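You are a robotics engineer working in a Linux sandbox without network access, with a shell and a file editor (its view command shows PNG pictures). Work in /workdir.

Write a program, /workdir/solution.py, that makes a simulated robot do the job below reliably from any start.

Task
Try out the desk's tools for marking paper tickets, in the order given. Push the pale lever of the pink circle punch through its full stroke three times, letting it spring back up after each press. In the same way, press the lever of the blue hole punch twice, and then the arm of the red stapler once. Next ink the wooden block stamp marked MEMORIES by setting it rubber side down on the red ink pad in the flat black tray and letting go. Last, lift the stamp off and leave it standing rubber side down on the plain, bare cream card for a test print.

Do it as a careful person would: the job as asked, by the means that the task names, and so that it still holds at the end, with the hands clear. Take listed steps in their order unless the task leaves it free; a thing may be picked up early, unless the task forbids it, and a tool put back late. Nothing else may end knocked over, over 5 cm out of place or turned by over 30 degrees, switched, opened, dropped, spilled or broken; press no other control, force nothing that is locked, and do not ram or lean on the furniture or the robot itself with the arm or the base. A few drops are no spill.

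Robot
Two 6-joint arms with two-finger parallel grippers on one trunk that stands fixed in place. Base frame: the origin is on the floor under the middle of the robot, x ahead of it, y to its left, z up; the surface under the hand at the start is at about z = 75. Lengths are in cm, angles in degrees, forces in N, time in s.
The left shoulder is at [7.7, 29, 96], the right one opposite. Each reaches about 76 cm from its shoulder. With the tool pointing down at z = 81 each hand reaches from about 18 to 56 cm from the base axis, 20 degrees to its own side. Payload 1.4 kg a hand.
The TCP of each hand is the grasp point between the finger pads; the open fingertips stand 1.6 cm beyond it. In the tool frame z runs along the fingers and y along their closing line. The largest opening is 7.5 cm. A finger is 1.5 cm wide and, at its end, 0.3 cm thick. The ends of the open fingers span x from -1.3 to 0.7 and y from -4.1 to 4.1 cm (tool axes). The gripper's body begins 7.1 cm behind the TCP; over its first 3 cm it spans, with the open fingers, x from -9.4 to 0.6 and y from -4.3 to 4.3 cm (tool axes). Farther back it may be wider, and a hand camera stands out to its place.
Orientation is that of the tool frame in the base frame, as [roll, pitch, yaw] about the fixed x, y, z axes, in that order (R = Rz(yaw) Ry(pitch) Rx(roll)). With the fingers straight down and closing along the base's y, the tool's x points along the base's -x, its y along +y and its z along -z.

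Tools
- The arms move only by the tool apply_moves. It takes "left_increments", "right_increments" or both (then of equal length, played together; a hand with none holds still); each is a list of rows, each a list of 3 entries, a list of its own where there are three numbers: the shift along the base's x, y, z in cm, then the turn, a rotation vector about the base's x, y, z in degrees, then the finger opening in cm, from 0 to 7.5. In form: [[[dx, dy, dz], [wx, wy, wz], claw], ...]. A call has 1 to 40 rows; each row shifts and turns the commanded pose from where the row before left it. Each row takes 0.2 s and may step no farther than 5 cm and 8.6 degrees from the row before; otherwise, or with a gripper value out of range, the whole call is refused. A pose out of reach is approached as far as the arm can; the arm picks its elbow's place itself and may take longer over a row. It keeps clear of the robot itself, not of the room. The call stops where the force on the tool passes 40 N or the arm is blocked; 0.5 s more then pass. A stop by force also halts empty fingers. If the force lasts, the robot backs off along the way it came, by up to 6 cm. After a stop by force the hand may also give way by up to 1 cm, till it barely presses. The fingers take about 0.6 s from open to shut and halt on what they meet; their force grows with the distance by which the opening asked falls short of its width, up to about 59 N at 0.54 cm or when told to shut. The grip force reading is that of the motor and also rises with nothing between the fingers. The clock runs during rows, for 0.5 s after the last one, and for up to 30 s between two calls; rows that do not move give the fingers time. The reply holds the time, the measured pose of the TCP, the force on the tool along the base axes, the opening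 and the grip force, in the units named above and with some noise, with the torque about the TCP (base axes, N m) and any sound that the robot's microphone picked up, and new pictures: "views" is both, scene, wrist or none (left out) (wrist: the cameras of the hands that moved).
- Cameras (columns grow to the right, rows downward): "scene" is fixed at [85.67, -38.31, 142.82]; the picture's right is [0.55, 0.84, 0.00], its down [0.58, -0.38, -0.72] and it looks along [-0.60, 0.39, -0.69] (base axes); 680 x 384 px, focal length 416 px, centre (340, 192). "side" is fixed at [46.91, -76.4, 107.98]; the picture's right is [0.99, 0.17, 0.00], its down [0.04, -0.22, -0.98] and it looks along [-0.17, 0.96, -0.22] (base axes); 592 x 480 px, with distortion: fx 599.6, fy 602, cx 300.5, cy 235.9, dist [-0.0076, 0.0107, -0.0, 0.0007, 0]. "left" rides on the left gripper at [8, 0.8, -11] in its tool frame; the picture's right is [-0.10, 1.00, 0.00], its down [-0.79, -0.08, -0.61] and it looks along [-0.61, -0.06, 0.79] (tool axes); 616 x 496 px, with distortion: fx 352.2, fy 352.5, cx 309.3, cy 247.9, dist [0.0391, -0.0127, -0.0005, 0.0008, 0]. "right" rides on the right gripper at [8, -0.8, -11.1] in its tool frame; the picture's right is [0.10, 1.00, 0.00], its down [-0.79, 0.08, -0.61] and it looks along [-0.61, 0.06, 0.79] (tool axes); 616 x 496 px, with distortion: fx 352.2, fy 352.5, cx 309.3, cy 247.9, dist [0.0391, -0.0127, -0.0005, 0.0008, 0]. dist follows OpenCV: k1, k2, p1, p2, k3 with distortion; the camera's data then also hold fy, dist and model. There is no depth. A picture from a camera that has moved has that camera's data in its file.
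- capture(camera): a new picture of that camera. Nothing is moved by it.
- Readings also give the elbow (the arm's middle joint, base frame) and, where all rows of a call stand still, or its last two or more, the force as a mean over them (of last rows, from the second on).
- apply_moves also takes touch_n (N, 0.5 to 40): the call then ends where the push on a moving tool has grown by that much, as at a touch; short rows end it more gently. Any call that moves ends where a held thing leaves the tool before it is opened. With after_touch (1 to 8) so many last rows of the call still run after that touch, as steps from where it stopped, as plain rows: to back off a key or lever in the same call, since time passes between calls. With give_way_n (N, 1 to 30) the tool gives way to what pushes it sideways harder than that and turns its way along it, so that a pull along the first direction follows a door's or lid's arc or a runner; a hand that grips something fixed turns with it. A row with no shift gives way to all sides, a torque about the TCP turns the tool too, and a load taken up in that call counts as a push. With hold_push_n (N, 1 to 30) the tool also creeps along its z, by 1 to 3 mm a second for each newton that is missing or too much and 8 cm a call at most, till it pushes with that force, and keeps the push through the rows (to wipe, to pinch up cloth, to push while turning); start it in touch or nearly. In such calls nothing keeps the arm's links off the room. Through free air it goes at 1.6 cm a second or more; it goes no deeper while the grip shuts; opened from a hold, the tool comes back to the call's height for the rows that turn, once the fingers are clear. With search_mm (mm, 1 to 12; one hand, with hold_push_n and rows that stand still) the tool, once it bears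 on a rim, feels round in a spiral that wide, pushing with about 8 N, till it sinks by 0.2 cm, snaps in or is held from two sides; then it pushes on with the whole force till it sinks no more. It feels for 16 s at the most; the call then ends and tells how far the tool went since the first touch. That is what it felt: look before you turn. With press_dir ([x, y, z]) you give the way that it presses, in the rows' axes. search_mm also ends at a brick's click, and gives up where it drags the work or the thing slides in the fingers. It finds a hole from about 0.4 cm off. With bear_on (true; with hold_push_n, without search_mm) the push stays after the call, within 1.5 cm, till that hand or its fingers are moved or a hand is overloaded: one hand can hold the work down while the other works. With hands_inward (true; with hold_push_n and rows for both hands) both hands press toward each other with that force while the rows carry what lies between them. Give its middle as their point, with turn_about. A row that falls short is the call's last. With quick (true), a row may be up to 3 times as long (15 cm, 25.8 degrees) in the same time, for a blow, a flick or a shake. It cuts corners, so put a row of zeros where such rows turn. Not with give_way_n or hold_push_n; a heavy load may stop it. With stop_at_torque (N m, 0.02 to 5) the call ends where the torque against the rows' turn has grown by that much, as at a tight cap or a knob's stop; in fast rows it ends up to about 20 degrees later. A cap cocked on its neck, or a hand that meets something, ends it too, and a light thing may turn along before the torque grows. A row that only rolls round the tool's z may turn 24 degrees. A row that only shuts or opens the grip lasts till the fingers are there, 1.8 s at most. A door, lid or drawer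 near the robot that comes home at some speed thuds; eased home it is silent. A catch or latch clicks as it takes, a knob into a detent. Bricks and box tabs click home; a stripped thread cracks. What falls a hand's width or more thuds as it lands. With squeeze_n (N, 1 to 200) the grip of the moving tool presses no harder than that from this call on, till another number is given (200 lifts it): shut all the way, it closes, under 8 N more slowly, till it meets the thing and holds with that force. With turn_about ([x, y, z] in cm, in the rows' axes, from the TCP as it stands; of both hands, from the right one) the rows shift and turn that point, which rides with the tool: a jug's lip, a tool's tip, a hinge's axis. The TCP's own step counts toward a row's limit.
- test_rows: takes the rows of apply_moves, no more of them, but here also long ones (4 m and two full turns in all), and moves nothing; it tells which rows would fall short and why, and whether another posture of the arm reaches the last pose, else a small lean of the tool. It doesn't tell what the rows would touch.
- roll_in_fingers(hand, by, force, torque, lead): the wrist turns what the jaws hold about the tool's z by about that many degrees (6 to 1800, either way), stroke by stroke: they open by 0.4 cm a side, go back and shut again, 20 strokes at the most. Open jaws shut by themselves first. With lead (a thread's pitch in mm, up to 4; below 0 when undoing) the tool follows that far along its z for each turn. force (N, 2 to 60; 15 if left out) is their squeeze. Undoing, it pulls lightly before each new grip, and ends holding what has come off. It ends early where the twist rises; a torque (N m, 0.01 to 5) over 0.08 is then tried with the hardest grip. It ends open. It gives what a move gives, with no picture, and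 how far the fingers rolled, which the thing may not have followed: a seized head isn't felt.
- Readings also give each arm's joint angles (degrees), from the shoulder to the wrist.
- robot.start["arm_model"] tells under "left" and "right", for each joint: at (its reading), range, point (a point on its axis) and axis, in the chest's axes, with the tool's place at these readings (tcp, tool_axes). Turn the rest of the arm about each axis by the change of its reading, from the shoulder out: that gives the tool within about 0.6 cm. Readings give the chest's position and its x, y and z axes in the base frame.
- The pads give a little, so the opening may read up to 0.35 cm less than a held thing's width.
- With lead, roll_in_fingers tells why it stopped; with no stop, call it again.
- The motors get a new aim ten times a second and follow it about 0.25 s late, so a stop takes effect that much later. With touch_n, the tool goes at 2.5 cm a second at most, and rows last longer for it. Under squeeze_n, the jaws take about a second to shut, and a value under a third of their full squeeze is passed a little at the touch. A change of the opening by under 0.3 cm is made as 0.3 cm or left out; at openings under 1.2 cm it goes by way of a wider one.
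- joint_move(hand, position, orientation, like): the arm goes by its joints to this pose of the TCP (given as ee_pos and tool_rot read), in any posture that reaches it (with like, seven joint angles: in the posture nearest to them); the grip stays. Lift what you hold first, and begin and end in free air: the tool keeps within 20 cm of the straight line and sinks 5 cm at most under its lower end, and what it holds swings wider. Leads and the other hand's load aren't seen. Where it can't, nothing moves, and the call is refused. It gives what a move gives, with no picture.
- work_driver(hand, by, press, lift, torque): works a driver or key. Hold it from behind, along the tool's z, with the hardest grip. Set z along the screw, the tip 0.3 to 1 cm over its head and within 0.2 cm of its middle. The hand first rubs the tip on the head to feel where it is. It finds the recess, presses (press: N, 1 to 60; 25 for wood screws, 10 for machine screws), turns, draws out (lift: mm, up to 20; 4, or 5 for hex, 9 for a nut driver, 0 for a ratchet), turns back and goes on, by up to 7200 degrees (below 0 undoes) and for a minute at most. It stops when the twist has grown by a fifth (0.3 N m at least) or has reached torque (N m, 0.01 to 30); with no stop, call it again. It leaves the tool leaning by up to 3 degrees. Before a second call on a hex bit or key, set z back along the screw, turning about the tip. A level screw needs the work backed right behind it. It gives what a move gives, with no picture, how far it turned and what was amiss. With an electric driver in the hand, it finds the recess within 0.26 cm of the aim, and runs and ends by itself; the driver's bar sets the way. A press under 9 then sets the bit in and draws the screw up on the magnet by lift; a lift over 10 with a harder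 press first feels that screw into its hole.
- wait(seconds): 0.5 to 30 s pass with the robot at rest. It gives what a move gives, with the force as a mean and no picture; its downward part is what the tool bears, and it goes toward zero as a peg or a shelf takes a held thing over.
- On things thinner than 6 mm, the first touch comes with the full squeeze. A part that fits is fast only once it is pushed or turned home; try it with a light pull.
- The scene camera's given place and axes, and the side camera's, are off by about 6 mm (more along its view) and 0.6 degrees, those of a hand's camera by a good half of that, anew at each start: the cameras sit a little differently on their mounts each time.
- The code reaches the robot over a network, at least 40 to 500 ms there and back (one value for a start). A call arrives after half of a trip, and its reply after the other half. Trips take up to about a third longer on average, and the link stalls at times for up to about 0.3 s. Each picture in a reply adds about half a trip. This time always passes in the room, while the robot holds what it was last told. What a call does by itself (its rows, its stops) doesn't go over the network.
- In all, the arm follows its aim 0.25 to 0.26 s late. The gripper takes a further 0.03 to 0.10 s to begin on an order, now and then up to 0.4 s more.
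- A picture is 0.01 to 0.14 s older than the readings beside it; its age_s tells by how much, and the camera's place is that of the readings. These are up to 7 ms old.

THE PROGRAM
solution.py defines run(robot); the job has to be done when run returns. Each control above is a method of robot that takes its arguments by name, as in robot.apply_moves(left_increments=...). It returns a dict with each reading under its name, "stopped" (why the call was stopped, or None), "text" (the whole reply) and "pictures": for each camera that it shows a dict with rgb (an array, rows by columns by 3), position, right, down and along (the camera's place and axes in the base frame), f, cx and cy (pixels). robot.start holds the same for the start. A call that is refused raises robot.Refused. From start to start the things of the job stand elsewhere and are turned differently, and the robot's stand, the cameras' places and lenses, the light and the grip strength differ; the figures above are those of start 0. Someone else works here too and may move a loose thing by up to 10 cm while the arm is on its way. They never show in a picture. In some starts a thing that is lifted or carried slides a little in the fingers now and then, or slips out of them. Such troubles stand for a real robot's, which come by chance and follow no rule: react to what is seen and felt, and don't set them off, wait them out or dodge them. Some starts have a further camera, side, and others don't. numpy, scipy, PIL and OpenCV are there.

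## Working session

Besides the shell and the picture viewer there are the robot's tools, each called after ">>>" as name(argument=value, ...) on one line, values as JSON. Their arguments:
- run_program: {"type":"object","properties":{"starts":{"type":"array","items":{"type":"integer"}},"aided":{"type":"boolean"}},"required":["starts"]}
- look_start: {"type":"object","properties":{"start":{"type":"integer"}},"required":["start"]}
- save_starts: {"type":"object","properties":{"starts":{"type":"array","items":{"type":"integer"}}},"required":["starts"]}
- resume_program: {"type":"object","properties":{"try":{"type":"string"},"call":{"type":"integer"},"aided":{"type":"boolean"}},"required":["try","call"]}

Start 0 reads:
clock: 0.0
left_ee_pos: [30.19, 14.25, 98.33]
left_tool_rot: [179.7, 0.3, -179.8]
left_wrist_force: [-0.8, 0.3, -0.1]
left_torque: [0.01, 0.01, 0.0]
left_gripper_width: 7.49
left_finger_force: 0.1
left_joint angles: [29.0, 11.7, 0.0, 90.8, 77.4, 90.4, 29.2]
left_elbow: [12.38, 26.4, 121.8]
right_ee_pos: [30.93, -13.31, 98.71]
right_tool_rot: [179.6, 1.2, -179.9]
right_wrist_force: [0.0, -0.9, -0.7]
right_torque: [-0.03, -0.04, 0.0]
right_gripper_width: 7.49
right_finger_force: 0.0
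right_joint angles: [29.7, 13.2, 0.0, 88.0, 77.5, 90.2, 29.6]
right_elbow: [12.99, -26.01, 121.72]
chest position: [-0.01, -0.01, 96.0]
chest axes: [[1.0, -0.0002, 0.0], [0.0002, 1.0, 0.0], [0.0, 0.0, 1.0]]
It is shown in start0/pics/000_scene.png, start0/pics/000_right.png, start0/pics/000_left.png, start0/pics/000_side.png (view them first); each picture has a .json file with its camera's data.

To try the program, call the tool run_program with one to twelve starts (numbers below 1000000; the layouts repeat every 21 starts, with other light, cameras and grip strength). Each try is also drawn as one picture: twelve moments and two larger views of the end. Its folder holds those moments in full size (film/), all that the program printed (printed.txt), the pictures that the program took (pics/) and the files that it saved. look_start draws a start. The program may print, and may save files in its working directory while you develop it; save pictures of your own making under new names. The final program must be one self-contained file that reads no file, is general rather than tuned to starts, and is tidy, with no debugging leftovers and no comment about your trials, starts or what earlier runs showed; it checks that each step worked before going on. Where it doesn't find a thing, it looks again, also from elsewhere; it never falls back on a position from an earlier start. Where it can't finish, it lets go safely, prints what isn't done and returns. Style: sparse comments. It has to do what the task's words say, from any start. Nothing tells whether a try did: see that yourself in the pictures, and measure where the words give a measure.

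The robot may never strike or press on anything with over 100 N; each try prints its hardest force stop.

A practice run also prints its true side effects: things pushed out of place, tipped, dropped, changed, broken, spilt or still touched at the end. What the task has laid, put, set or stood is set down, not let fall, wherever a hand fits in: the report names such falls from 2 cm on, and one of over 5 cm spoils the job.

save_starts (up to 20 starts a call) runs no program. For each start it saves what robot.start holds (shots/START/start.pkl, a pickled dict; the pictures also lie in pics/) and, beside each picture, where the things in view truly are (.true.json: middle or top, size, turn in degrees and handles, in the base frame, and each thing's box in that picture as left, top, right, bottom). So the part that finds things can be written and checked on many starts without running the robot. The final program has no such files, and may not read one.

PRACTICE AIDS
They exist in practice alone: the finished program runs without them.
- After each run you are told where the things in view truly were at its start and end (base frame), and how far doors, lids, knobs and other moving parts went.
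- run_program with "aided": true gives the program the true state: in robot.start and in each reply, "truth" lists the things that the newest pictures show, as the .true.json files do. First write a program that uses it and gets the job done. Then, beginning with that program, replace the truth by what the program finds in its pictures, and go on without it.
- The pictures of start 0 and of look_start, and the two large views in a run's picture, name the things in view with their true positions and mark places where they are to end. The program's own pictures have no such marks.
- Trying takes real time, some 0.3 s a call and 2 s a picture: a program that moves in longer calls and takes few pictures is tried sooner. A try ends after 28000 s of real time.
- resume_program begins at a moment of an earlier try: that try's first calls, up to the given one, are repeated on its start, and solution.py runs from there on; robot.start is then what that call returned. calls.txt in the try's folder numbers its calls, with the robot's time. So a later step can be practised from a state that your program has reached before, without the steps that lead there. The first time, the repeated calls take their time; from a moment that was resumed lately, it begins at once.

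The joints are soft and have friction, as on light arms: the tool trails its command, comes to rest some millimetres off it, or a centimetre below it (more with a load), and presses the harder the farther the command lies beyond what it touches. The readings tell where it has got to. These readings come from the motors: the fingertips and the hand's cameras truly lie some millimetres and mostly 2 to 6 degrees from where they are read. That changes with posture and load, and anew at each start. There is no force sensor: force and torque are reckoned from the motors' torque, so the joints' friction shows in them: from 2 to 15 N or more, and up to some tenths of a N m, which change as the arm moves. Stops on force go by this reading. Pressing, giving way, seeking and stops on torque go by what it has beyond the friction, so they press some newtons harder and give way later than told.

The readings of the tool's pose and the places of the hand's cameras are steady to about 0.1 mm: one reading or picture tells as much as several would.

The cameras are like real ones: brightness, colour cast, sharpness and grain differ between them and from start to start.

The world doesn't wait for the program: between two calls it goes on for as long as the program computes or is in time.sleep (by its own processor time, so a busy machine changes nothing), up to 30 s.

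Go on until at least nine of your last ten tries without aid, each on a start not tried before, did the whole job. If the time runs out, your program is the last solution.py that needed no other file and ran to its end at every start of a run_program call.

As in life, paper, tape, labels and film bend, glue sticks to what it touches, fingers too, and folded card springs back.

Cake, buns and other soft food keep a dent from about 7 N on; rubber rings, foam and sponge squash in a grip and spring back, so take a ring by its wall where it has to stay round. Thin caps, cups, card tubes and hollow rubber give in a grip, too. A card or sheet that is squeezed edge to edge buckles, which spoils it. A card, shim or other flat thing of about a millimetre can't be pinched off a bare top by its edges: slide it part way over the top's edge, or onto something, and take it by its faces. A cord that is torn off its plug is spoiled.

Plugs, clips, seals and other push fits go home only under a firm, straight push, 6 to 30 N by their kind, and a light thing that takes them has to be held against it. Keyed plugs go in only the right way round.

```bash
cd /workdir; ls -laR . | head -50; cat start0/pics/*.json; nproc; free -g; python3 -c "import cv2, numpy, scipy; print(cv2.__version__, numpy.__version__, scipy.__version__)"; pip list 2>/dev/null
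```

```text
.:
total 16
drwxr-xr-x  4 agent agent 4096 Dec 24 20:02 .
drwxr-xr-x 22 root  root  4096 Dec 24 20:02 ..
drwxr-xr-x  2 agent agent 4096 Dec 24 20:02 pics
drwxr-xr-x  3 agent agent 4096 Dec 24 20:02 start0

./pics:
total 8
drwxr-xr-x 2 agent agent 4096 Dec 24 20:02 .
drwxr-xr-x 4 agent agent 4096 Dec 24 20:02 ..

./start0:
total 12
drwxr-xr-x 3 agent agent 4096 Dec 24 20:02 .
drwxr-xr-x 4 agent agent 4096 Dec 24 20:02 ..
drwxr-xr-x 2 agent agent 4096 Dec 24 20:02 pics

./start0/pics:
total 1588
drwxr-xr-x 2 agent agent   4096 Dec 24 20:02 .
drwxr-xr-x 3 agent agent   4096 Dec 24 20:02 ..
-rw-r--r-- 1 agent agent    276 Jan  1  1970 000_left.json
-rw-r--r-- 1 agent agent 448494 Jan  1  1970 000_left.png
-rw-r--r-- 1 agent agent    273 Jan  1  1970 000_right.json
-rw-r--r-- 1 agent agent 396697 Jan  1  1970 000_right.png
-rw-r--r-- 1 agent agent    196 Jan  1  1970 000_scene.json
-rw-r--r-- 1 agent agent 414335 Jan  1  1970 000_scene.png
-rw-r--r-- 1 agent agent    269 Jan  1  1970 000_side.json
-rw-r--r-- 1 agent agent 334022 Jan  1  1970 000_side.png
{"position": [22.06, 14.93, 109.35], "right": [0.0949, 0.9955, 0.0061], "down": [0.7843, -0.0786, 0.6154], "along": [0.6131, -0.0536, -0.7882], "f": 352.2, "cx": 309.3, "cy": 247.9, "fy": 352.5, "dist": [0.0391, -0.0127, -0.0005, 0.0008, 0], "model": "radial", "age_s": 0.035}{"position": [22.71, -14.12, 109.6], "right": [-0.0986, 0.9951, 0.0057], "down": [0.774, 0.0731, 0.629], "along": [0.6255, 0.0664, -0.7774], "f": 352.2, "cx": 309.3, "cy": 247.9, "fy": 352.5, "dist": [0.0391, -0.0127, -0.0005, 0.0008, 0], "model": "radial", "age_s": 0.015}{"position": [85.67, -38.31, 142.82], "right": [0.5467, 0.8373, 0.0], "down": [0.5796, -0.3785, -0.7217], "along": [-0.6043, 0.3945, -0.6922], "f": 416.0, "cx": 340.0, "cy":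 192.0, "age_s": 0.089}{"position": [46.91, -76.4, 107.98], "right": [0.9854, 0.17, 0.0], "down": [0.0374, -0.2169, -0.9755], "along": [-0.1658, 0.9613, -0.2201], "f": 599.6, "cx": 300.5, "cy": 235.9, "fy": 602.0, "dist": [-0.0076, 0.0107, -0.0, 0.0007, 0], "model": "radial", "age_s": 0.098}2
               total        used        free      shared  buff/cache   available
Mem:               3           0           3           0           0           3
Swap:              0           0           0
4.12.0 2.3.5 1.16.1
```

View /workdir/start0/pics/000_scene.png

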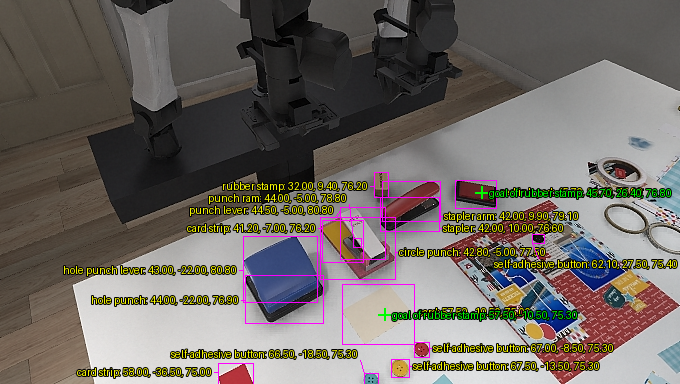

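View /workdir/start0/pics/000_right.png

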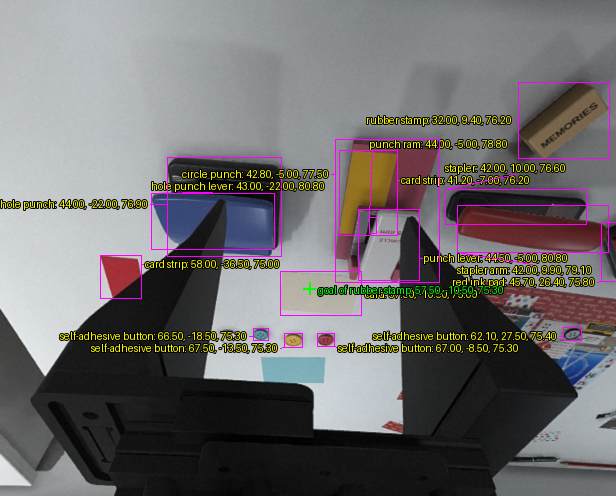

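View /workdir/start0/pics/000_left.png

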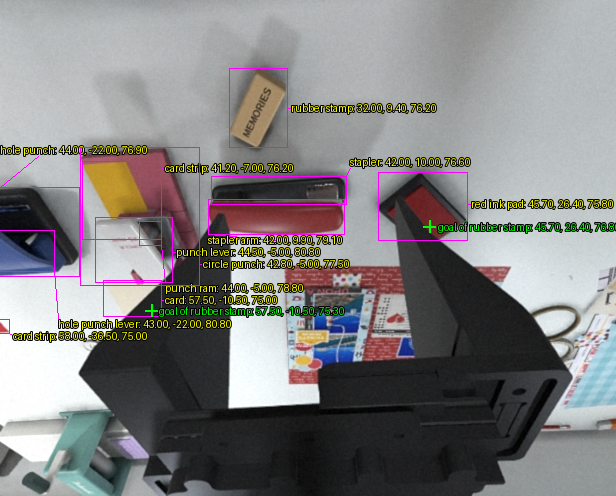

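View /workdir/start0/pics/000_side.png

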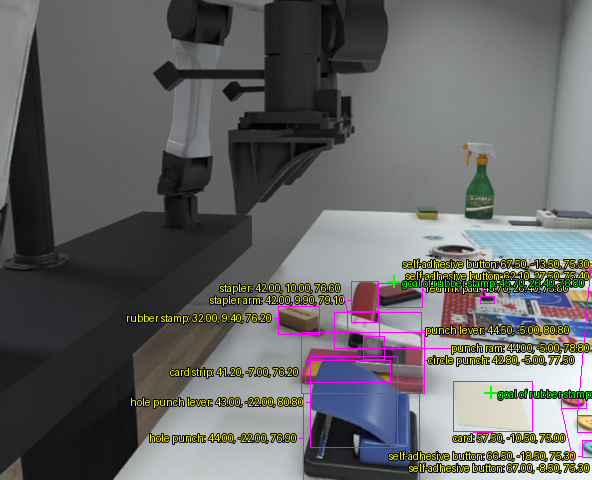

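>>> save_starts(starts=[0,1,2,3,4,5,6,7,8,9,10,11,12,13,14,15,16,17,18,19])

```text
shots/0: start.pkl, pics/000_scene.true.json, pics/000_right.true.json, pics/000_left.true.json, pics/000_side.true.json
shots/1: start.pkl, pics/000_scene.true.json, pics/000_right.true.json, pics/000_left.true.json, pics/000_side.true.json
shots/2: start.pkl, pics/000_scene.true.json, pics/000_right.true.json, pics/000_left.true.json, pics/000_side.true.json
shots/3: start.pkl, pics/000_scene.true.json, pics/000_right.true.json, pics/000_left.true.json, pics/000_side.true.json
shots/4: start.pkl, pics/000_scene.true.json, pics/000_right.true.json, pics/000_left.true.json, pics/000_side.true.json
shots/5: start.pkl, pics/000_scene.true.json, pics/000_right.true.json, pics/000_left.true.json, pics/000_side.true.json
shots/6: start.pkl, pics/000_scene.true.json, pics/000_right.true.json, pics/000_left.true.json, pics/000_side.true.json
shots/7: start.pkl, pics/000_scene.true.json, pics/000_right.true.json, pics/000_left.true.json, pics/000_side.true.json
shots/8: start.pkl, pics/000_scene.true.json, pics/000_right.true.json, pics/000_left.true.json, pics/000_side.true.json
shots/9: start.pkl, pics/000_scene.true.json, pics/000_right.true.json, pics/000_left.true.json, pics/000_side.true.json
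shots/10: start.pkl, pics/000_scene.true.json, pics/000_right.true.json, pics/000_left.true.json, pics/000_side.true.json
shots/11: start.pkl, pics/000_scene.true.json, pics/000_right.true.json, pics/000_left.true.json, pics/000_side.true.json
shots/12: start.pkl, pics/000_scene.true.json, pics/000_right.true.json, pics/000_left.true.json, pics/000_side.true.json
shots/13: start.pkl, pics/000_scene.true.json, pics/000_right.true.json, pics/000_left.true.json, pics/000_side.true.json
shots/14: start.pkl, pics/000_scene.true.json, pics/000_right.true.json, pics/000_left.true.json, pics/000_side.true.json
shots/15: start.pkl, pics/000_scene.true.json, pics/000_right.true.json, pics/000_left.true.json, pics/000_side.true.json
shots/16: start.pkl, pics/000_scene.true.json, pics/000_right.true.json, pics/000_left.true.json, pics/000_side.true.json
shots/17: start.pkl, pics/000_scene.true.json, pics/000_right.true.json, pics/000_left.true.json, pics/000_side.true.json
shots/18: start.pkl, pics/000_scene.true.json, pics/000_right.true.json, pics/000_left.true.json, pics/000_side.true.json
shots/19: start.pkl, pics/000_scene.true.json, pics/000_right.true.json, pics/000_left.true.json, pics/000_side.true.json
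```

```bash
cd /workdir; ls shots/0 shots/0/pics; cat shots/0/pics/000_scene.true.json; echo; python3 -c "
import pickle
d=pickle.load(open('shots/0/start.pkl','rb'))
for k,v in d.items():
    if k=='pictures':
        for c,p in v.items(): print(c,{a:(b if a!='rgb' else b.shape) for a,b in p.items()})
    else: print(k,v)
"
```

```text
shots/0:
pics
start.pkl

shots/0/pics:
000_left.json
000_left.png
000_left.true.json
000_right.json
000_right.png
000_right.true.json
000_scene.json
000_scene.png
000_scene.true.json
000_side.json
000_side.png
000_side.true.json
{"time_s": 0.0, "things": [{"name": "punch lever", "centre": [44.5, -5.0, 80.8], "moves": "turns", "axis": [0.0, -1.0, 0.0], "pivot": [49.0, -5.0, 79.6], "now": -14.0, "shut_open": [-14.0, 0.0], "box": [340, 207, 385, 259]}, {"name": "hole punch lever", "centre": [43.0, -22.0, 80.8], "handles": [[40.3, -22.0, 82.2]], "moves": "turns", "axis": [0.0, -1.0, 0.0], "pivot": [46.9, -22.0, 78.4], "now": -0.0, "shut_open": [0.0, 16.0], "box": [243, 236, 317, 302]}, {"name": "stapler arm", "centre": [42.0, 9.9, 79.1], "handles": [[42.0, 14.0, 80.6]], "moves": "turns", "axis": [-1.0, 0.0, 0.0], "pivot": [42.0, 4.1, 77.4], "now": -0.0, "shut_open": [0.0, 9.0], "box": [382, 181, 440, 221]}, {"name": "rubber stamp", "centre": [32.0, 9.4, 76.2], "size": [6.0, 3.0, 2.5], "yaw": 145.0, "tilt": 0, "foot_top_z": [75.0, 77.5], "box": [374, 172, 388, 197]}, {"name": "red ink pad", "centre": [45.7, 26.4, 75.8], "size": [9.0, 6.2, 1.6], "yaw": -137.0, "tilt": 0, "foot_top_z": [75.0, 76.5], "box": [455, 180, 496, 208]}, {"name": "card", "centre": [57.5, -10.5, 75.0], "size": [10.5, 7.4, 0.0], "yaw": 89.0, "tilt": 0, "foot_top_z": [75.0, 75.0], "box": [342, 284, 414, 344]}, {"name": "punch ram", "centre": [44.0, -5.0, 78.8], "moves": "slides",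 "axis": [0.0, 0.0, 1.0], "now": 1.22, "shut_open": [-0.1, 1.4], "box": [353, 238, 361, 247]}, {"name": "card strip", "centre": [41.2, -7.0, 76.2], "size": [4.5, 10.0, 0.0], "yaw": -90.0, "tilt": 0, "foot_top_z": [76.2, 76.2], "box": [322, 220, 363, 262]}, {"name": "stapler", "centre": [42.0, 10.0, 76.6], "size": [15.0, 3.8, 3.2], "yaw": -90.0, "tilt": 0, "foot_top_z": [75.0, 78.2], "box": [380, 197, 439, 231]}, {"name": "hole punch", "centre": [44.0, -22.0, 76.9], "size": [11.5, 10.5, 3.8], "yaw": -90.0, "tilt": 0, "foot_top_z": [75.0, 78.8], "box": [245, 275, 323, 323]}, {"name": "circle punch", "centre": [42.8, -5.0, 77.5], "size": [8.4, 14.7, 5.0], "yaw": -90.0, "tilt": 0, "foot_top_z": [75.0, 80.0], "box": [320, 217, 395, 279]}, {"name": "self-adhesive button", "centre": [62.1, 27.5, 75.4], "size": [2.3, 2.3, 0.5], "yaw": -70.0, "tilt": 0, "foot_top_z": [75.2, 75.7], "box": [532, 234, 544, 243]}, {"name": "card strip", "centre": [58.0, -36.5, 75.0], "size": [4.5, 10.0, 0.0], "yaw": -93.0, "tilt": 0, "foot_top_z": [75.0, 75.0], "box": [218, 363, 253, 384]}, {"name": "self-adhesive button", "centre": [66.5, -18.5, 75.3], "size": [2.3, 2.3, 0.6], "yaw": -40.0, "tilt": 0, "foot_top_z": [75.0, 75.5], "box": [364, 373, 378, 384]}, {"name": "self-adhesive button", "centre": [67.0, -8.5, 75.3], "size": [2.5, 2.5, 0.6], "yaw": -90.0, "tilt": 0, "foot_top_z": [75.0, 75.5], "box": [414, 342, 429, 357]}, {"name": "self-adhesive button", "centre": [67.5, -13.5, 75.3], "size": [2.8, 2.8, 0.6], "yaw": -65.0, "tilt": 0, "foot_top_z": [75.0, 75.5], "box": [391, 359, 409, 377]}]}
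stopped None
text clock: 0.0
left_ee_pos: [30.19, 14.25, 98.33]
left_tool_rot: [179.7, 0.3, -179.8]
left_wrist_force: [-0.8, 0.3, -0.1]
left_torque: [0.01, 0.01, 0.0]
left_gripper_width: 7.49
left_finger_force: 0.1
left_joint angles: [29.0, 11.7, 0.0, 90.8, 77.4, 90.4, 29.2]
left_elbow: [12.38, 26.4, 121.8]
right_ee_pos: [30.93, -13.31, 98.71]
right_tool_rot: [179.6, 1.2, -179.9]
right_wrist_force: [0.0, -0.9, -0.7]
right_torque: [-0.03, -0.04, 0.0]
right_gripper_width: 7.49
right_finger_force: 0.0
right_joint angles: [29.7, 13.2, 0.0, 88.0, 77.5, 90.2, 29.6]
right_elbow: [12.99, -26.01, 121.72]
chest position: [-0.01, -0.01, 96.0]
chest axes: [[1.0, -0.0002, 0.0], [0.0002, 1.0, 0.0], [0.0, 0.0, 1.0]]
clock 0.0
left_ee_pos [30.19, 14.25, 98.33]
left_tool_rot [179.7, 0.3, -179.8]
left_wrist_force [-0.8, 0.3, -0.1]
left_torque [0.01, 0.01, 0.0]
left_gripper_width 7.49
left_finger_force 0.1
left_joint angles [29.0, 11.7, 0.0, 90.8, 77.4, 90.4, 29.2]
left_elbow [12.38, 26.4, 121.8]
right_ee_pos [30.93, -13.31, 98.71]
right_tool_rot [179.6, 1.2, -179.9]
right_wrist_force [0.0, -0.9, -0.7]
right_torque [-0.03, -0.04, 0.0]
right_gripper_width 7.49
right_finger_force 0.0
right_joint angles [29.7, 13.2, 0.0, 88.0, 77.5, 90.2, 29.6]
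right_elbow [12.99, -26.01, 121.72]
chest position [-0.01, -0.01, 96.0]
chest axes [[1.0, -0.0002, 0.0], [0.0002, 1.0, 0.0], [0.0, 0.0, 1.0]]
scene {'position': array([ 85.67, -38.31, 142.82]), 'right': array([0.5467, 0.8373, 0.    ]), 'down': array([ 0.5796, -0.3785, -0.7217]), 'along': array([-0.6043,  0.3945, -0.6922]), 'f': 416.0, 'cx': 340.0, 'cy': 192.0, 'age_s': 0.089, 'rgb': (384, 680, 3)}
right {'position': array([ 22.71, -14.12, 109.6 ]), 'right': array([-0.0986,  0.9951,  0.0057]), 'down': array([0.774 , 0.0731, 0.629 ]), 'along': array([ 0.6255,  0.0664, -0.7774]), 'f': 352.2, 'cx': 309.3, 'cy': 247.9, 'fy': 352.5, 'dist': array([ 0.0391, -0.0127, -0.0005,  0.0008,  0.    ]), 'model': 'radial', 'age_s': 0.015, 'rgb': (496, 616, 3)}
left {'position': array([ 22.06,  14.93, 109.35]), 'right': array([0.0949, 0.9955, 0.0061]), 'down': array([ 0.7843, -0.0786,  0.6154]), 'along': array([ 0.6131, -0.0536, -0.7882]), 'f': 352.2, 'cx': 309.3, 'cy': 247.9, 'fy': 352.5, 'dist': array([ 0.0391, -0.0127, -0.0005,  0.0008,  0.    ]), 'model': 'radial', 'age_s': 0.035, 'rgb': (496, 616, 3)}
side {'position': array([ 46.91, -76.4 , 107.98]), 'right': array([0.9854, 0.17  , 0.    ]), 'down': array([ 0.0374, -0.2169, -0.9755]), 'along': array([-0.1658,  0.9613, -0.2201]), 'f': 599.6, 'cx': 300.5, 'cy': 235.9, 'fy': 602.0, 'dist': array([-0.0076,  0.0107, -0.    ,  0.0007,  0.    ]), 'model': 'radial', 'age_s': 0.098, 'rgb': (480, 592, 3)}
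arm_model {'left': {'at': [29.02, 11.73, 0.0, 90.81, 77.39, 90.39, 29.23], 'range': [[-148.0, 173.0], [-88.0, 118.0], [0.0, 0.0], [2.0, 175.0], [-88.0, 88.0], [2.0, 178.0], [-118.0, 118.0]], 'point': [[6.0, 30.0, -4.09], [7.75, 29.03, 0.0], [7.75, 29.03, 0.0], [12.44, 26.42, 25.85], [34.49, 14.19, 26.39], [37.96, 12.27, 18.99], [34.52, 14.21, 15.46]], 'axis': [[0.0, 0.0, -1.0], [0.4851, 0.8745, 0.0], [0.0, 0.0, 0.0], [0.4851, 0.8745, 0.0], [0.4851, 0.8745, 0.0], [0.8745, -0.4851, 0.0013], [-0.0044, -0.0053, 1.0]], 'slides': [False, False, False, False, False, False, False], 'tcp': [30.17, 14.26, 2.34], 'tool_axes': [[-1.0, -0.0037, -0.0044], [-0.0038, 1.0, 0.0053], [0.0044, 0.0053, -1.0]]}, 'right': {'at': [29.74, 13.23, 0.0, 87.99, 77.54, 90.2, 29.61], 'range': [[-148.0, 173.0], [-88.0, 118.0], [0.0, 0.0], [2.0, 175.0], [-88.0, 88.0], [2.0, 178.0], [-118.0, 118.0]], 'point': [[6.0, -30.0, -4.09], [7.74, -29.01, 0.0], [7.74, -29.01, 0.0], [12.98, -26.01, 25.7], [34.86, -13.51, 26.82], [38.43, -11.47, 19.51], [35.07, -13.4, 15.89]], 'axis': [[0.0, 0.0, 1.0], [-0.4961, 0.8683, 0.0], [0.0, 0.0, 0.0], [-0.4961, 0.8683, 0.0], [-0.4961, 0.8683, 0.0], [-0.8681, -0.496, -0.0217], [0.0206, 0.0077, -0.9998]], 'slides': [False, False, False, False, False, False, False], 'tcp': [30.95, -13.31, 2.7], 'tool_axes': [[-0.9998, -0.0022, -0.0206], [-0.0023, 1.0, 0.0077], [0.0206, 0.0077, -0.9998]]}}
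```

>>> save_starts(starts=[20,21,22,23,24,25,26,27,28,29,30,31,32,33,34,35,36,37,38,39])

```text
shots/20: start.pkl, pics/000_scene.true.json, pics/000_right.true.json, pics/000_left.true.json, pics/000_side.true.json
shots/21: start.pkl, pics/000_scene.true.json, pics/000_right.true.json, pics/000_left.true.json, pics/000_side.true.json
shots/22: start.pkl, pics/000_scene.true.json, pics/000_right.true.json, pics/000_left.true.json, pics/000_side.true.json
shots/23: start.pkl, pics/000_scene.true.json, pics/000_right.true.json, pics/000_left.true.json, pics/000_side.true.json
shots/24: start.pkl, pics/000_scene.true.json, pics/000_right.true.json, pics/000_left.true.json, pics/000_side.true.json
shots/25: start.pkl, pics/000_scene.true.json, pics/000_right.true.json, pics/000_left.true.json, pics/000_side.true.json
shots/26: start.pkl, pics/000_scene.true.json, pics/000_right.true.json, pics/000_left.true.json, pics/000_side.true.json
shots/27: start.pkl, pics/000_scene.true.json, pics/000_right.true.json, pics/000_left.true.json, pics/000_side.true.json
shots/28: start.pkl, pics/000_scene.true.json, pics/000_right.true.json, pics/000_left.true.json, pics/000_side.true.json
shots/29: start.pkl, pics/000_scene.true.json, pics/000_right.true.json, pics/000_left.true.json, pics/000_side.true.json
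shots/30: start.pkl, pics/000_scene.true.json, pics/000_right.true.json, pics/000_left.true.json, pics/000_side.true.json
shots/31: start.pkl, pics/000_scene.true.json, pics/000_right.true.json, pics/000_left.true.json, pics/000_side.true.json
shots/32: start.pkl, pics/000_scene.true.json, pics/000_right.true.json, pics/000_left.true.json, pics/000_side.true.json
shots/33: start.pkl, pics/000_scene.true.json, pics/000_right.true.json, pics/000_left.true.json, pics/000_side.true.json
shots/34: start.pkl, pics/000_scene.true.json, pics/000_right.true.json, pics/000_left.true.json, pics/000_side.true.json
shots/35: start.pkl, pics/000_scene.true.json, pics/000_right.true.json, pics/000_left.true.json, pics/000_side.true.json
shots/36: start.pkl, pics/000_scene.true.json, pics/000_right.true.json, pics/000_left.true.json, pics/000_side.true.json
shots/37: start.pkl, pics/000_scene.true.json, pics/000_right.true.json, pics/000_left.true.json, pics/000_side.true.json
shots/38: start.pkl, pics/000_scene.true.json, pics/000_right.true.json, pics/000_left.true.json, pics/000_side.true.json
shots/39: start.pkl, pics/000_scene.true.json, pics/000_right.true.json, pics/000_left.true.json, pics/000_side.true.json
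```

```bash
cd /workdir; mkdir -p dev view; cat > dev/common.py <<'E'
import json,pickle,glob,numpy as np,cv2
def truth(s):
    out=[];seen=set()
    for f in sorted(glob.glob(f'/workdir/shots/{s}/pics/*.true.json')):
        for t in json.load(open(f))['things']:
            k=(t['name'],tuple(t['centre']))
            if k not in seen:
                seen.add(k);out.append(t)
    return out
def start(s): return pickle.load(open(f'/workdir/shots/{s}/start.pkl','rb'))
E
cd dev; python3 -c "
from common import *
for s in range(40):
    T=truth(s);d=start(s)
    print('---',s,list(d['pictures']),d['left_ee_pos'],d['right_ee_pos'],d['chest position'],d['pictures']['scene']['position'],d['pictures']['scene']['f'])
    if s>22: continue
    for n in ['circle punch','hole punch','stapler','rubber stamp','red ink pad','card']:
        for t in T:
            if t['name']==n: print('   ',n,t['centre'],t['size'],t['yaw'],t['foot_top_z'])
    print('    others',sorted(set(t['name'] for t in T)-set(['circle punch','hole punch','stapler','rubber stamp','red ink pad','card','punch lever','hole punch lever','stapler arm','punch ram'])))
"
```

```text
--- 0 ['scene', 'right', 'left', 'side'] [30.19, 14.25, 98.33] [30.93, -13.31, 98.71] [-0.01, -0.01, 96.0] [ 85.67 -38.31 142.82] 416.0
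    circle punch [42.8, -5.0, 77.5] [8.4, 14.7, 5.0] -90.0 [75.0, 80.0]
    hole punch [44.0, -22.0, 76.9] [11.5, 10.5, 3.8] -90.0 [75.0, 78.8]
    stapler [42.0, 10.0, 76.6] [15.0, 3.8, 3.2] -90.0 [75.0, 78.2]
    rubber stamp [32.0, 9.4, 76.2] [6.0, 3.0, 2.5] 145.0 [75.0, 77.5]
    red ink pad [45.7, 26.4, 75.8] [9.0, 6.2, 1.6] -137.0 [75.0, 76.5]
    card [57.5, -10.5, 75.0] [10.5, 7.4, 0.0] 89.0 [75.0, 75.0]
    others ['card strip', 'self-adhesive button']
--- 1 ['scene', 'right', 'left', 'side'] [32.72, 22.28, 98.37] [28.71, -42.71, 98.02] [0.01, 0.01, 96.0] [ 84.59 -57.5  138.35] 488.0
    circle punch [37.9, -5.0, 77.5] [8.4, 14.7, 5.0] -90.0 [75.0, 80.0]
    hole punch [39.0, -22.0, 76.9] [11.5, 10.5, 3.8] -90.0 [75.0, 78.8]
    stapler [37.0, 10.0, 76.6] [15.0, 3.8, 3.2] -90.0 [75.0, 78.2]
    rubber stamp [22.4, 29.9, 76.2] [6.0, 3.0, 2.5] -115.0 [75.0, 77.5]
    red ink pad [40.2, 25.1, 75.8] [9.0, 6.2, 1.6] 158.0 [75.0, 76.5]
    card [53.6, -3.1, 75.0] [10.5, 7.4, 0.0] 145.0 [75.0, 75.0]
    others ['card strip', 'heart sticker', 'long piece of twine', 'self-adhesive button', 'short piece of twine']
--- 2 ['scene', 'right', 'left', 'side'] [28.7, 16.62, 98.43] [28.02, -43.73, 98.05] [0.01, 0.0, 96.0] [ 84.45  23.33 163.55] 452.4
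    circle punch [42.8, -5.0, 77.5] [8.4, 14.7, 5.0] -90.0 [75.0, 80.0]
    hole punch [44.0, -22.0, 76.9] [11.5, 10.5, 3.8] -90.0 [75.0, 78.8]
    stapler [42.0, 10.0, 76.6] [15.0, 3.8, 3.2] -90.0 [75.0, 78.2]
    rubber stamp [27.1, 27.2, 76.2] [6.0, 3.0, 2.5] -20.0 [75.0, 77.5]
    red ink pad [46.9, 34.2, 75.8] [9.0, 6.2, 1.6] 81.0 [75.0, 76.5]
    card [58.3, -17.5, 75.0] [10.5, 7.4, 0.0] 112.0 [75.0, 75.0]
    others ['card strip', 'heart sticker', 'self-adhesive button', 'short piece of twine']
--- 3 ['scene', 'right', 'left', 'side'] [24.89, 11.12, 103.02] [27.69, -44.13, 98.14] [0.01, 0.0, 96.0] [ 65.5  -76.58 137.3 ] 527.5
    circle punch [47.8, -5.0, 77.5] [8.4, 14.7, 5.0] -90.0 [75.0, 80.0]
    hole punch [49.0, -22.0, 76.9] [11.5, 10.5, 3.8] -90.0 [75.0, 78.8]
    stapler [47.0, 10.0, 76.6] [15.0, 3.8, 3.2] -90.0 [75.0, 78.2]
    rubber stamp [38.4, 16.5, 76.2] [6.0, 3.0, 2.5] -28.0 [75.0, 77.5]
    red ink pad [49.6, 29.5, 75.8] [9.0, 6.2, 1.6] -51.0 [75.0, 76.5]
    card [62.5, -4.0, 75.0] [10.5, 7.4, 0.0] 80.0 [75.0, 75.0]
    others ['card strip']
--- 4 ['scene', 'right', 'left', 'side'] [30.26, 13.89, 102.27] [27.32, -44.55, 98.24] [0.01, -0.0, 95.99] [ 80.46 -55.39 147.09] 510.0
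    circle punch [42.9, -5.0, 77.5] [8.4, 14.7, 5.0] -90.0 [75.0, 80.0]
    hole punch [44.0, -22.0, 76.9] [11.5, 10.5, 3.8] -90.0 [75.0, 78.8]
    stapler [42.0, 10.0, 76.6] [15.0, 3.8, 3.2] -90.0 [75.0, 78.2]
    rubber stamp [28.2, 10.9, 76.2] [6.0, 3.0, 2.5] 119.0 [75.0, 77.5]
    red ink pad [42.6, 22.9, 75.8] [9.0, 6.2, 1.6] -167.0 [75.0, 76.5]
    card [60.0, -0.7, 75.0] [10.5, 7.4, 0.0] 155.0 [75.0, 75.0]
    others ['card strip', 'self-adhesive button']
--- 5 ['scene', 'right', 'left', 'side'] [31.69, 23.37, 98.28] [31.59, -10.81, 98.35] [-0.01, -0.0, 96.01] [ 61.07 -67.25 135.69] 464.1
    circle punch [47.8, -5.0, 77.5] [8.4, 14.7, 5.0] -90.0 [75.0, 80.0]
    hole punch [49.0, -22.0, 76.9] [11.5, 10.5, 3.8] -90.0 [75.0, 78.8]
    stapler [47.0, 10.0, 76.6] [15.0, 3.8, 3.2] -90.0 [75.0, 78.2]
    rubber stamp [31.3, 30.9, 76.2] [6.0, 3.0, 2.5] 3.0 [75.0, 77.5]
    red ink pad [41.7, 29.0, 75.8] [9.0, 6.2, 1.6] -122.0 [75.0, 76.5]
    card [62.9, -10.9, 75.0] [10.5, 7.4, 0.0] 113.0 [75.0, 75.0]
    others ['card strip', 'self-adhesive button', 'short piece of twine']
--- 6 ['scene', 'right', 'left', 'side'] [27.63, 18.59, 102.21] [29.63, -40.32, 98.07] [0.0, -0.0, 96.0] [ 87.89  66.44 138.4 ] 423.9
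    circle punch [47.9, 0.0, 77.5] [8.4, 14.7, 5.0] -90.0 [75.0, 80.0]
    hole punch [49.0, -17.0, 76.9] [11.5, 10.5, 3.8] -90.0 [75.0, 78.8]
    stapler [47.0, 15.0, 76.6] [15.0, 3.8, 3.2] -90.0 [75.0, 78.2]
    rubber stamp [30.4, 39.0, 76.2] [6.0, 3.0, 2.5] -56.0 [75.0, 77.5]
    red ink pad [49.5, 43.0, 75.8] [9.0, 6.2, 1.6] -89.0 [75.0, 76.5]
    card [62.9, -6.1, 75.0] [10.5, 7.4, 0.0] 83.0 [75.0, 75.0]
    others ['card strip']
--- 7 ['scene', 'right', 'left', 'side'] [33.28, 21.46, 98.35] [31.02, -12.65, 98.35] [0.01, -0.01, 96.01] [ 91.99   1.94 152.98] 450.4
    circle punch [37.8, -5.0, 77.5] [8.4, 14.7, 5.0] -90.0 [75.0, 80.0]
    hole punch [39.0, -22.0, 76.9] [11.5, 10.5, 3.8] -90.0 [75.0, 78.8]
    stapler [37.0, 10.0, 76.6] [15.0, 3.8, 3.2] -90.0 [75.0, 78.2]
    rubber stamp [25.3, 17.0, 76.2] [6.0, 3.0, 2.5] -167.0 [75.0, 77.5]
    red ink pad [40.5, 27.8, 75.8] [9.0, 6.2, 1.6] 56.0 [75.0, 76.5]
    card [52.9, -11.8, 75.0] [10.5, 7.4, 0.0] -51.0 [75.0, 75.0]
    others ['card strip', 'heart sticker', 'long piece of twine', 'scrapbook page', 'self-adhesive button', 'short piece of twine']
--- 8 ['scene', 'right', 'left', 'side'] [32.15, 23.31, 98.42] [31.68, -10.19, 98.39] [-0.01, -0.0, 96.02] [ 91.87 -12.88 148.94] 396.1
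    circle punch [42.9, -5.0, 77.5] [8.4, 14.7, 5.0] -90.0 [75.0, 80.0]
    hole punch [44.0, -22.0, 76.9] [11.5, 10.5, 3.8] -90.0 [75.0, 78.8]
    stapler [42.0, 10.0, 76.6] [15.0, 3.8, 3.2] -90.0 [75.0, 78.2]
    rubber stamp [28.0, 27.9, 76.2] [6.0, 3.0, 2.5] 37.0 [75.0, 77.5]
    red ink pad [45.2, 29.3, 75.8] [9.0, 6.2, 1.6] -145.0 [75.0, 76.5]
    card [58.4, -1.4, 75.0] [10.5, 7.4, 0.0] 115.0 [75.0, 75.0]
    others ['card strip', 'heart sticker', 'self-adhesive button', 'short piece of twine']
--- 9 ['scene', 'right', 'left', 'side'] [25.24, 10.26, 102.85] [27.43, -45.03, 98.16] [-0.0, 0.02, 95.98] [102.41 -58.24 136.65] 514.2
    circle punch [47.8, -10.0, 77.5] [8.4, 14.7, 5.0] -90.0 [75.0, 80.0]
    hole punch [49.0, -27.0, 76.9] [11.5, 10.5, 3.8] -90.0 [75.0, 78.8]
    stapler [47.0, 5.0, 76.6] [15.0, 3.8, 3.2] -90.0 [75.0, 78.2]
    rubber stamp [41.9, 31.0, 76.2] [6.0, 3.0, 2.5] 171.0 [75.0, 77.5]
    red ink pad [48.3, 23.7, 75.8] [9.0, 6.2, 1.6] 7.0 [75.0, 76.5]
    card [63.7, -6.4, 75.0] [10.5, 7.4, 0.0] -47.0 [75.0, 75.0]
    others ['card strip']
--- 10 ['scene', 'right', 'left', 'side'] [29.26, 26.58, 103.0] [29.38, -40.83, 97.78] [-0.01, 0.0, 95.99] [ 93.91  32.82 147.22] 459.5
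    circle punch [42.9, 0.0, 77.5] [8.4, 14.7, 5.0] -90.0 [75.0, 80.0]
    hole punch [44.0, -17.0, 76.9] [11.5, 10.5, 3.8] -90.0 [75.0, 78.8]
    stapler [42.0, 15.0, 76.6] [15.0, 3.8, 3.2] -90.0 [75.0, 78.2]
    rubber stamp [25.3, 31.9, 76.2] [6.0, 3.0, 2.5] 156.0 [75.0, 77.5]
    red ink pad [47.4, 30.0, 75.8] [9.0, 6.2, 1.6] -143.0 [75.0, 76.5]
    card [59.4, 1.3, 75.0] [10.5, 7.4, 0.0] -54.0 [75.0, 75.0]
    others ['card strip', 'self-adhesive button']
--- 11 ['scene', 'right', 'left', 'side'] [29.34, 15.64, 102.02] [28.51, -42.96, 98.16] [-0.0, -0.01, 95.99] [ 91.71 -40.18 145.74] 438.4
    circle punch [37.9, -5.0, 77.5] [8.4, 14.7, 5.0] -90.0 [75.0, 80.0]
    hole punch [39.0, -22.0, 76.9] [11.5, 10.5, 3.8] -90.0 [75.0, 78.8]
    stapler [37.0, 10.0, 76.6] [15.0, 3.8, 3.2] -90.0 [75.0, 78.2]
    rubber stamp [22.9, 19.2, 76.2] [6.0, 3.0, 2.5] 146.0 [75.0, 77.5]
    red ink pad [39.6, 32.4, 75.8] [9.0, 6.2, 1.6] -70.0 [75.0, 76.5]
    card [57.9, -2.1, 75.0] [10.5, 7.4, 0.0] 168.0 [75.0, 75.0]
    others ['card strip', 'heart sticker', 'long piece of twine', 'self-adhesive button', 'short piece of twine']
--- 12 ['scene', 'right', 'left', 'side'] [32.09, 22.81, 98.38] [28.51, -42.93, 97.94] [-0.01, -0.01, 96.0] [ 70.86 -56.92 153.56] 426.1
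    circle punch [37.9, 0.0, 77.5] [8.4, 14.7, 5.0] -90.0 [75.0, 80.0]
    hole punch [39.0, -17.0, 76.9] [11.5, 10.5, 3.8] -90.0 [75.0, 78.8]
    stapler [37.0, 15.0, 76.6] [15.0, 3.8, 3.2] -90.0 [75.0, 78.2]
    rubber stamp [31.1, 15.0, 76.2] [6.0, 3.0, 2.5] -98.0 [75.0, 77.5]
    red ink pad [33.8, 36.0, 75.8] [9.0, 6.2, 1.6] -162.0 [75.0, 76.5]
    card [54.5, -16.4, 75.0] [10.5, 7.4, 0.0] -111.0 [75.0, 75.0]
    others ['card strip', 'heart sticker', 'long piece of twine', 'self-adhesive button', 'short piece of twine']
--- 13 ['scene', 'right', 'left', 'side'] [33.09, 21.4, 98.37] [29.46, -40.75, 97.94] [-0.0, 0.01, 95.99] [ 91.26 -22.37 157.09] 414.5
    circle punch [42.9, 0.0, 77.5] [8.4, 14.7, 5.0] -90.0 [75.0, 80.0]
    hole punch [44.0, -17.0, 76.9] [11.5, 10.5, 3.8] -90.0 [75.0, 78.8]
    stapler [42.0, 15.0, 76.6] [15.0, 3.8, 3.2] -90.0 [75.0, 78.2]
    rubber stamp [24.4, 23.1, 76.2] [6.0, 3.0, 2.5] -60.0 [75.0, 77.5]
    red ink pad [43.4, 35.0, 75.8] [9.0, 6.2, 1.6] -86.0 [75.0, 76.5]
    card [61.0, 4.9, 75.0] [10.5, 7.4, 0.0] -49.0 [75.0, 75.0]
    others ['card strip', 'heart sticker', 'long piece of twine', 'self-adhesive button', 'short piece of twine']
--- 14 ['scene', 'right', 'left', 'side'] [29.09, 16.1, 100.86] [28.39, -43.33, 101.02] [0.01, -0.0, 96.01] [ 94.65  87.42 153.7 ] 527.5
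    circle punch [42.8, -5.0, 77.5] [8.4, 14.7, 5.0] -90.0 [75.0, 80.0]
    hole punch [44.0, -22.0, 76.9] [11.5, 10.5, 3.8] -90.0 [75.0, 78.8]
    stapler [42.0, 10.0, 76.6] [15.0, 3.8, 3.2] -90.0 [75.0, 78.2]
    rubber stamp [41.0, 33.3, 76.2] [6.0, 3.0, 2.5] -110.0 [75.0, 77.5]
    red ink pad [44.7, 23.9, 75.8] [9.0, 6.2, 1.6] 169.0 [75.0, 76.5]
    card [56.9, -5.7, 75.0] [10.5, 7.4, 0.0] 83.0 [75.0, 75.0]
    others ['card strip', 'self-adhesive button']
--- 15 ['scene', 'right', 'left', 'side'] [30.65, 13.65, 98.35] [27.27, -44.63, 98.11] [-0.02, -0.02, 96.02] [ 86.01  20.5  168.04] 477.3
    circle punch [47.9, -10.0, 77.5] [8.4, 14.7, 5.0] -90.0 [75.0, 80.0]
    hole punch [49.0, -27.0, 76.9] [11.5, 10.5, 3.8] -90.0 [75.0, 78.8]
    stapler [47.0, 5.0, 76.6] [15.0, 3.8, 3.2] -90.0 [75.0, 78.2]
    rubber stamp [36.4, 33.3, 76.2] [6.0, 3.0, 2.5] -25.0 [75.0, 77.5]
    red ink pad [51.7, 25.6, 75.8] [9.0, 6.2, 1.6] -74.0 [75.0, 76.5]
    card [62.7, -9.3, 75.0] [10.5, 7.4, 0.0] 176.0 [75.0, 75.0]
    others ['card strip', 'self-adhesive button']
--- 16 ['scene', 'right', 'left', 'side'] [27.97, 18.4, 101.99] [29.51, -40.94, 100.46] [0.0, -0.01, 96.01] [ 44.4   73.27 134.56] 392.6
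    circle punch [42.9, 0.0, 77.5] [8.4, 14.7, 5.0] -90.0 [75.0, 80.0]
    hole punch [44.0, -17.0, 76.9] [11.5, 10.5, 3.8] -90.0 [75.0, 78.8]
    stapler [42.0, 15.0, 76.6] [15.0, 3.8, 3.2] -90.0 [75.0, 78.2]
    rubber stamp [29.8, 29.6, 76.2] [6.0, 3.0, 2.5] 51.0 [75.0, 77.5]
    red ink pad [47.6, 31.4, 75.8] [9.0, 6.2, 1.6] 12.0 [75.0, 76.5]
    card [60.0, 3.4, 75.0] [10.5, 7.4, 0.0] -63.0 [75.0, 75.0]
    others ['card strip']
--- 17 ['scene', 'right', 'left', 'side'] [25.53, 10.14, 100.89] [29.27, -15.85, 102.59] [0.01, -0.01, 96.0] [ 74.71  56.11 146.74] 431.6
    circle punch [42.8, -10.0, 77.5] [8.4, 14.7, 5.0] -90.0 [75.0, 80.0]
    hole punch [44.0, -27.0, 76.9] [11.5, 10.5, 3.8] -90.0 [75.0, 78.8]
    stapler [42.0, 5.0, 76.6] [15.0, 3.8, 3.2] -90.0 [75.0, 78.2]
    rubber stamp [28.8, 11.3, 76.2] [6.0, 3.0, 2.5] -128.0 [75.0, 77.5]
    red ink pad [41.5, 28.9, 75.8] [9.0, 6.2, 1.6] -82.0 [75.0, 76.5]
    card [58.2, -10.6, 75.0] [10.5, 7.4, 0.0] -26.0 [75.0, 75.0]
    others ['card strip']
--- 18 ['scene', 'right', 'left', 'side'] [30.8, 13.27, 98.37] [26.98, -45.48, 98.15] [-0.0, -0.0, 95.99] [ 76.92 -53.12 159.3 ] 433.5
    circle punch [42.8, -10.0, 77.5] [8.4, 14.7, 5.0] -90.0 [75.0, 80.0]
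    hole punch [44.0, -27.0, 76.9] [11.5, 10.5, 3.8] -90.0 [75.0, 78.8]
    stapler [42.0, 5.0, 76.6] [15.0, 3.8, 3.2] -90.0 [75.0, 78.2]
    rubber stamp [40.3, 30.8, 76.2] [6.0, 3.0, 2.5] -157.0 [75.0, 77.5]
    red ink pad [43.1, 21.4, 75.8] [9.0, 6.2, 1.6] 34.0 [75.0, 76.5]
    card [60.6, -12.2, 75.0] [10.5, 7.4, 0.0] 94.0 [75.0, 75.0]
    others ['card strip', 'heart sticker', 'long piece of twine', 'self-adhesive button', 'short piece of twine']
--- 19 ['scene', 'right', 'left', 'side'] [28.78, 16.9, 98.37] [25.29, -10.0, 101.12] [-0.01, -0.02, 95.98] [ 89.32 -40.48 137.34] 425.5
    circle punch [42.8, -5.0, 77.5] [8.4, 14.7, 5.0] -90.0 [75.0, 80.0]
    hole punch [44.0, -22.0, 76.9] [11.5, 10.5, 3.8] -90.0 [75.0, 78.8]
    stapler [42.0, 10.0, 76.6] [15.0, 3.8, 3.2] -90.0 [75.0, 78.2]
    rubber stamp [27.7, 20.3, 76.2] [6.0, 3.0, 2.5] -122.0 [75.0, 77.5]
    red ink pad [41.4, 27.2, 75.8] [9.0, 6.2, 1.6] 165.0 [75.0, 76.5]
    card [58.4, -4.9, 75.0] [10.5, 7.4, 0.0] 153.0 [75.0, 75.0]
    others ['card strip', 'heart sticker', 'self-adhesive button', 'short piece of twine']
--- 20 ['scene', 'right', 'left', 'side'] [30.03, 14.29, 102.06] [28.34, -43.37, 98.08] [-0.01, -0.01, 95.99] [ 96.    42.39 155.68] 481.1
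    circle punch [47.8, -5.0, 77.5] [8.4, 14.7, 5.0] -90.0 [75.0, 80.0]
    hole punch [49.0, -22.0, 76.9] [11.5, 10.5, 3.8] -90.0 [75.0, 78.8]
    stapler [47.0, 10.0, 76.6] [15.0, 3.8, 3.2] -90.0 [75.0, 78.2]
    rubber stamp [41.4, 18.8, 76.2] [6.0, 3.0, 2.5] 69.0 [75.0, 77.5]
    red ink pad [45.5, 37.6, 75.8] [9.0, 6.2, 1.6] 20.0 [75.0, 76.5]
    card [68.9, -2.0, 75.0] [10.5, 7.4, 0.0] -4.0 [75.0, 75.0]
    others ['card strip']
--- 21 ['scene', 'right', 'left', 'side'] [24.23, 12.32, 103.22] [30.06, -14.22, 98.33] [0.01, 0.0, 95.98] [ 93.65 -19.8  146.26] 425.4
    circle punch [42.8, -5.0, 77.5] [8.4, 14.7, 5.0] -90.0 [75.0, 80.0]
    hole punch [44.0, -22.0, 76.9] [11.5, 10.5, 3.8] -90.0 [75.0, 78.8]
    stapler [42.0, 10.0, 76.6] [15.0, 3.8, 3.2] -90.0 [75.0, 78.2]
    rubber stamp [32.0, 9.4, 76.2] [6.0, 3.0, 2.5] 145.0 [75.0, 77.5]
    red ink pad [45.7, 26.4, 75.8] [9.0, 6.2, 1.6] -137.0 [75.0, 76.5]
    card [57.5, -10.5, 75.0] [10.5, 7.4, 0.0] 89.0 [75.0, 75.0]
    others ['card strip', 'self-adhesive button']
--- 22 ['scene', 'right', 'left', 'side'] [31.22, 24.4, 98.31] [28.69, -42.68, 98.08] [0.0, 0.01, 95.98] [ 47.72 -53.67 165.34] 511.8
    circle punch [37.8, -5.0, 77.5] [8.4, 14.7, 5.0] -90.0 [75.0, 80.0]
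    hole punch [39.0, -22.0, 76.9] [11.5, 10.5, 3.8] -90.0 [75.0, 78.8]
    stapler [37.0, 10.0, 76.6] [15.0, 3.8, 3.2] -90.0 [75.0, 78.2]
    rubber stamp [22.4, 29.9, 76.2] [6.0, 3.0, 2.5] -115.0 [75.0, 77.5]
    red ink pad [40.2, 25.1, 75.8] [9.0, 6.2, 1.6] 158.0 [75.0, 76.5]
    card [53.6, -3.1, 75.0] [10.5, 7.4, 0.0] 145.0 [75.0, 75.0]
    others ['card strip', 'heart sticker', 'long piece of twine', 'self-adhesive button', 'short piece of twine']
--- 23 ['scene', 'right', 'left', 'side'] [30.08, 13.9, 101.9] [27.96, -43.71, 98.0] [0.01, -0.0, 95.99] [ 77.96 -38.55 163.49] 371.9
--- 24 ['scene', 'right', 'left', 'side'] [33.61, 20.24, 98.38] [31.64, -10.27, 98.34] [-0.0, -0.01, 96.0] [ 71.81 -35.38 158.24] 419.3
--- 25 ['scene', 'right', 'left', 'side'] [28.36, 17.76, 101.47] [27.33, -44.59, 98.26] [-0.01, -0.01, 95.99] [ 82.83 -18.31 162.24] 401.7
--- 26 ['scene', 'right', 'left', 'side'] [27.24, 19.05, 102.56] [28.11, -43.51, 97.95] [0.01, 0.02, 96.01] [ 67.66 -67.79 150.26] 463.9
--- 27 ['scene', 'right', 'left', 'side'] [29.55, 26.22, 98.27] [29.63, -40.32, 100.21] [0.01, -0.01, 95.99] [ 86.9  -60.24 138.22] 462.8
--- 28 ['scene', 'right', 'left', 'side'] [29.2, 16.39, 98.34] [31.59, -11.08, 98.35] [-0.0, -0.0, 96.01] [ 59.85  71.29 138.99] 527.5
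--- 29 ['scene', 'right', 'left', 'side'] [35.11, 22.97, 98.42] [28.54, -42.75, 98.02] [-0.02, -0.0, 95.99] [ 76.98 -71.72 185.16] 527.5
--- 30 ['scene', 'right', 'left', 'side'] [36.1, 22.7, 98.38] [27.3, -44.77, 98.1] [-0.01, 0.01, 96.0] [ 83.26  61.9  136.28] 484.7
--- 31 ['scene', 'right', 'left', 'side'] [30.23, 25.32, 98.35] [29.38, -40.83, 97.78] [-0.0, -0.01, 96.01] [ 71.32  53.72 150.07] 406.5
--- 32 ['scene', 'right', 'left', 'side'] [29.3, 15.61, 98.37] [28.62, -42.9, 100.74] [-0.01, 0.02, 95.99] [ 52.28 -64.5  152.98] 527.5
--- 33 ['scene', 'right', 'left', 'side'] [32.26, 22.57, 98.35] [25.84, -8.21, 98.32] [-0.01, -0.01, 96.0] [ 60.08 -39.86 163.99] 381.5
--- 34 ['scene', 'right', 'left', 'side'] [29.35, 26.35, 98.32] [29.59, -40.8, 100.01] [0.01, -0.0, 95.99] [  7.8  -45.25 165.41] 392.8
--- 35 ['scene', 'right', 'left', 'side'] [33.51, 20.54, 98.3] [28.27, -43.25, 97.9] [0.0, -0.0, 95.99] [ 95.81 -39.06 148.9 ] 490.2
--- 36 ['scene', 'right', 'left', 'side'] [33.66, 20.67, 98.33] [27.29, -44.65, 98.13] [-0.01, 0.01, 96.0] [ 91.01  10.65 167.39] 471.7
--- 37 ['scene', 'right', 'left', 'side'] [32.22, 22.98, 98.3] [26.7, -6.04, 98.36] [0.01, -0.03, 95.99] [ 93.61 -47.61 179.9 ] 527.5
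--- 38 ['scene', 'right', 'left', 'side'] [30.12, 14.64, 98.36] [26.24, -46.03, 101.85] [0.0, 0.0, 96.01] [ 93.87 -48.67 142.75] 447.7
--- 39 ['scene', 'right', 'left', 'side'] [28.99, 16.44, 98.37] [26.93, -45.44, 98.15] [0.0, -0.01, 95.99] [ 67.23 -59.32 159.23] 445.9
```

```bash
cd /workdir/dev; python3 -c "
from common import *
for k in range(4):
    ims=[cv2.cvtColor(start(s)['pictures']['scene']['rgb'],cv2.COLOR_RGB2BGR) for s in range(6*k,6*k+6)]
    ims=[cv2.resize(i,(680,384)) for i in ims]
    for j,i in enumerate(ims): cv2.putText(i,str(6*k+j),(5,25),0,0.8,(0,255,255),2)
    cv2.imwrite(f'../view/sc{k}.png',np.vstack([np.hstack(ims[0:2]),np.hstack(ims[2:4]),np.hstack(ims[4:6])]))
"
```

```text
(no output)
```

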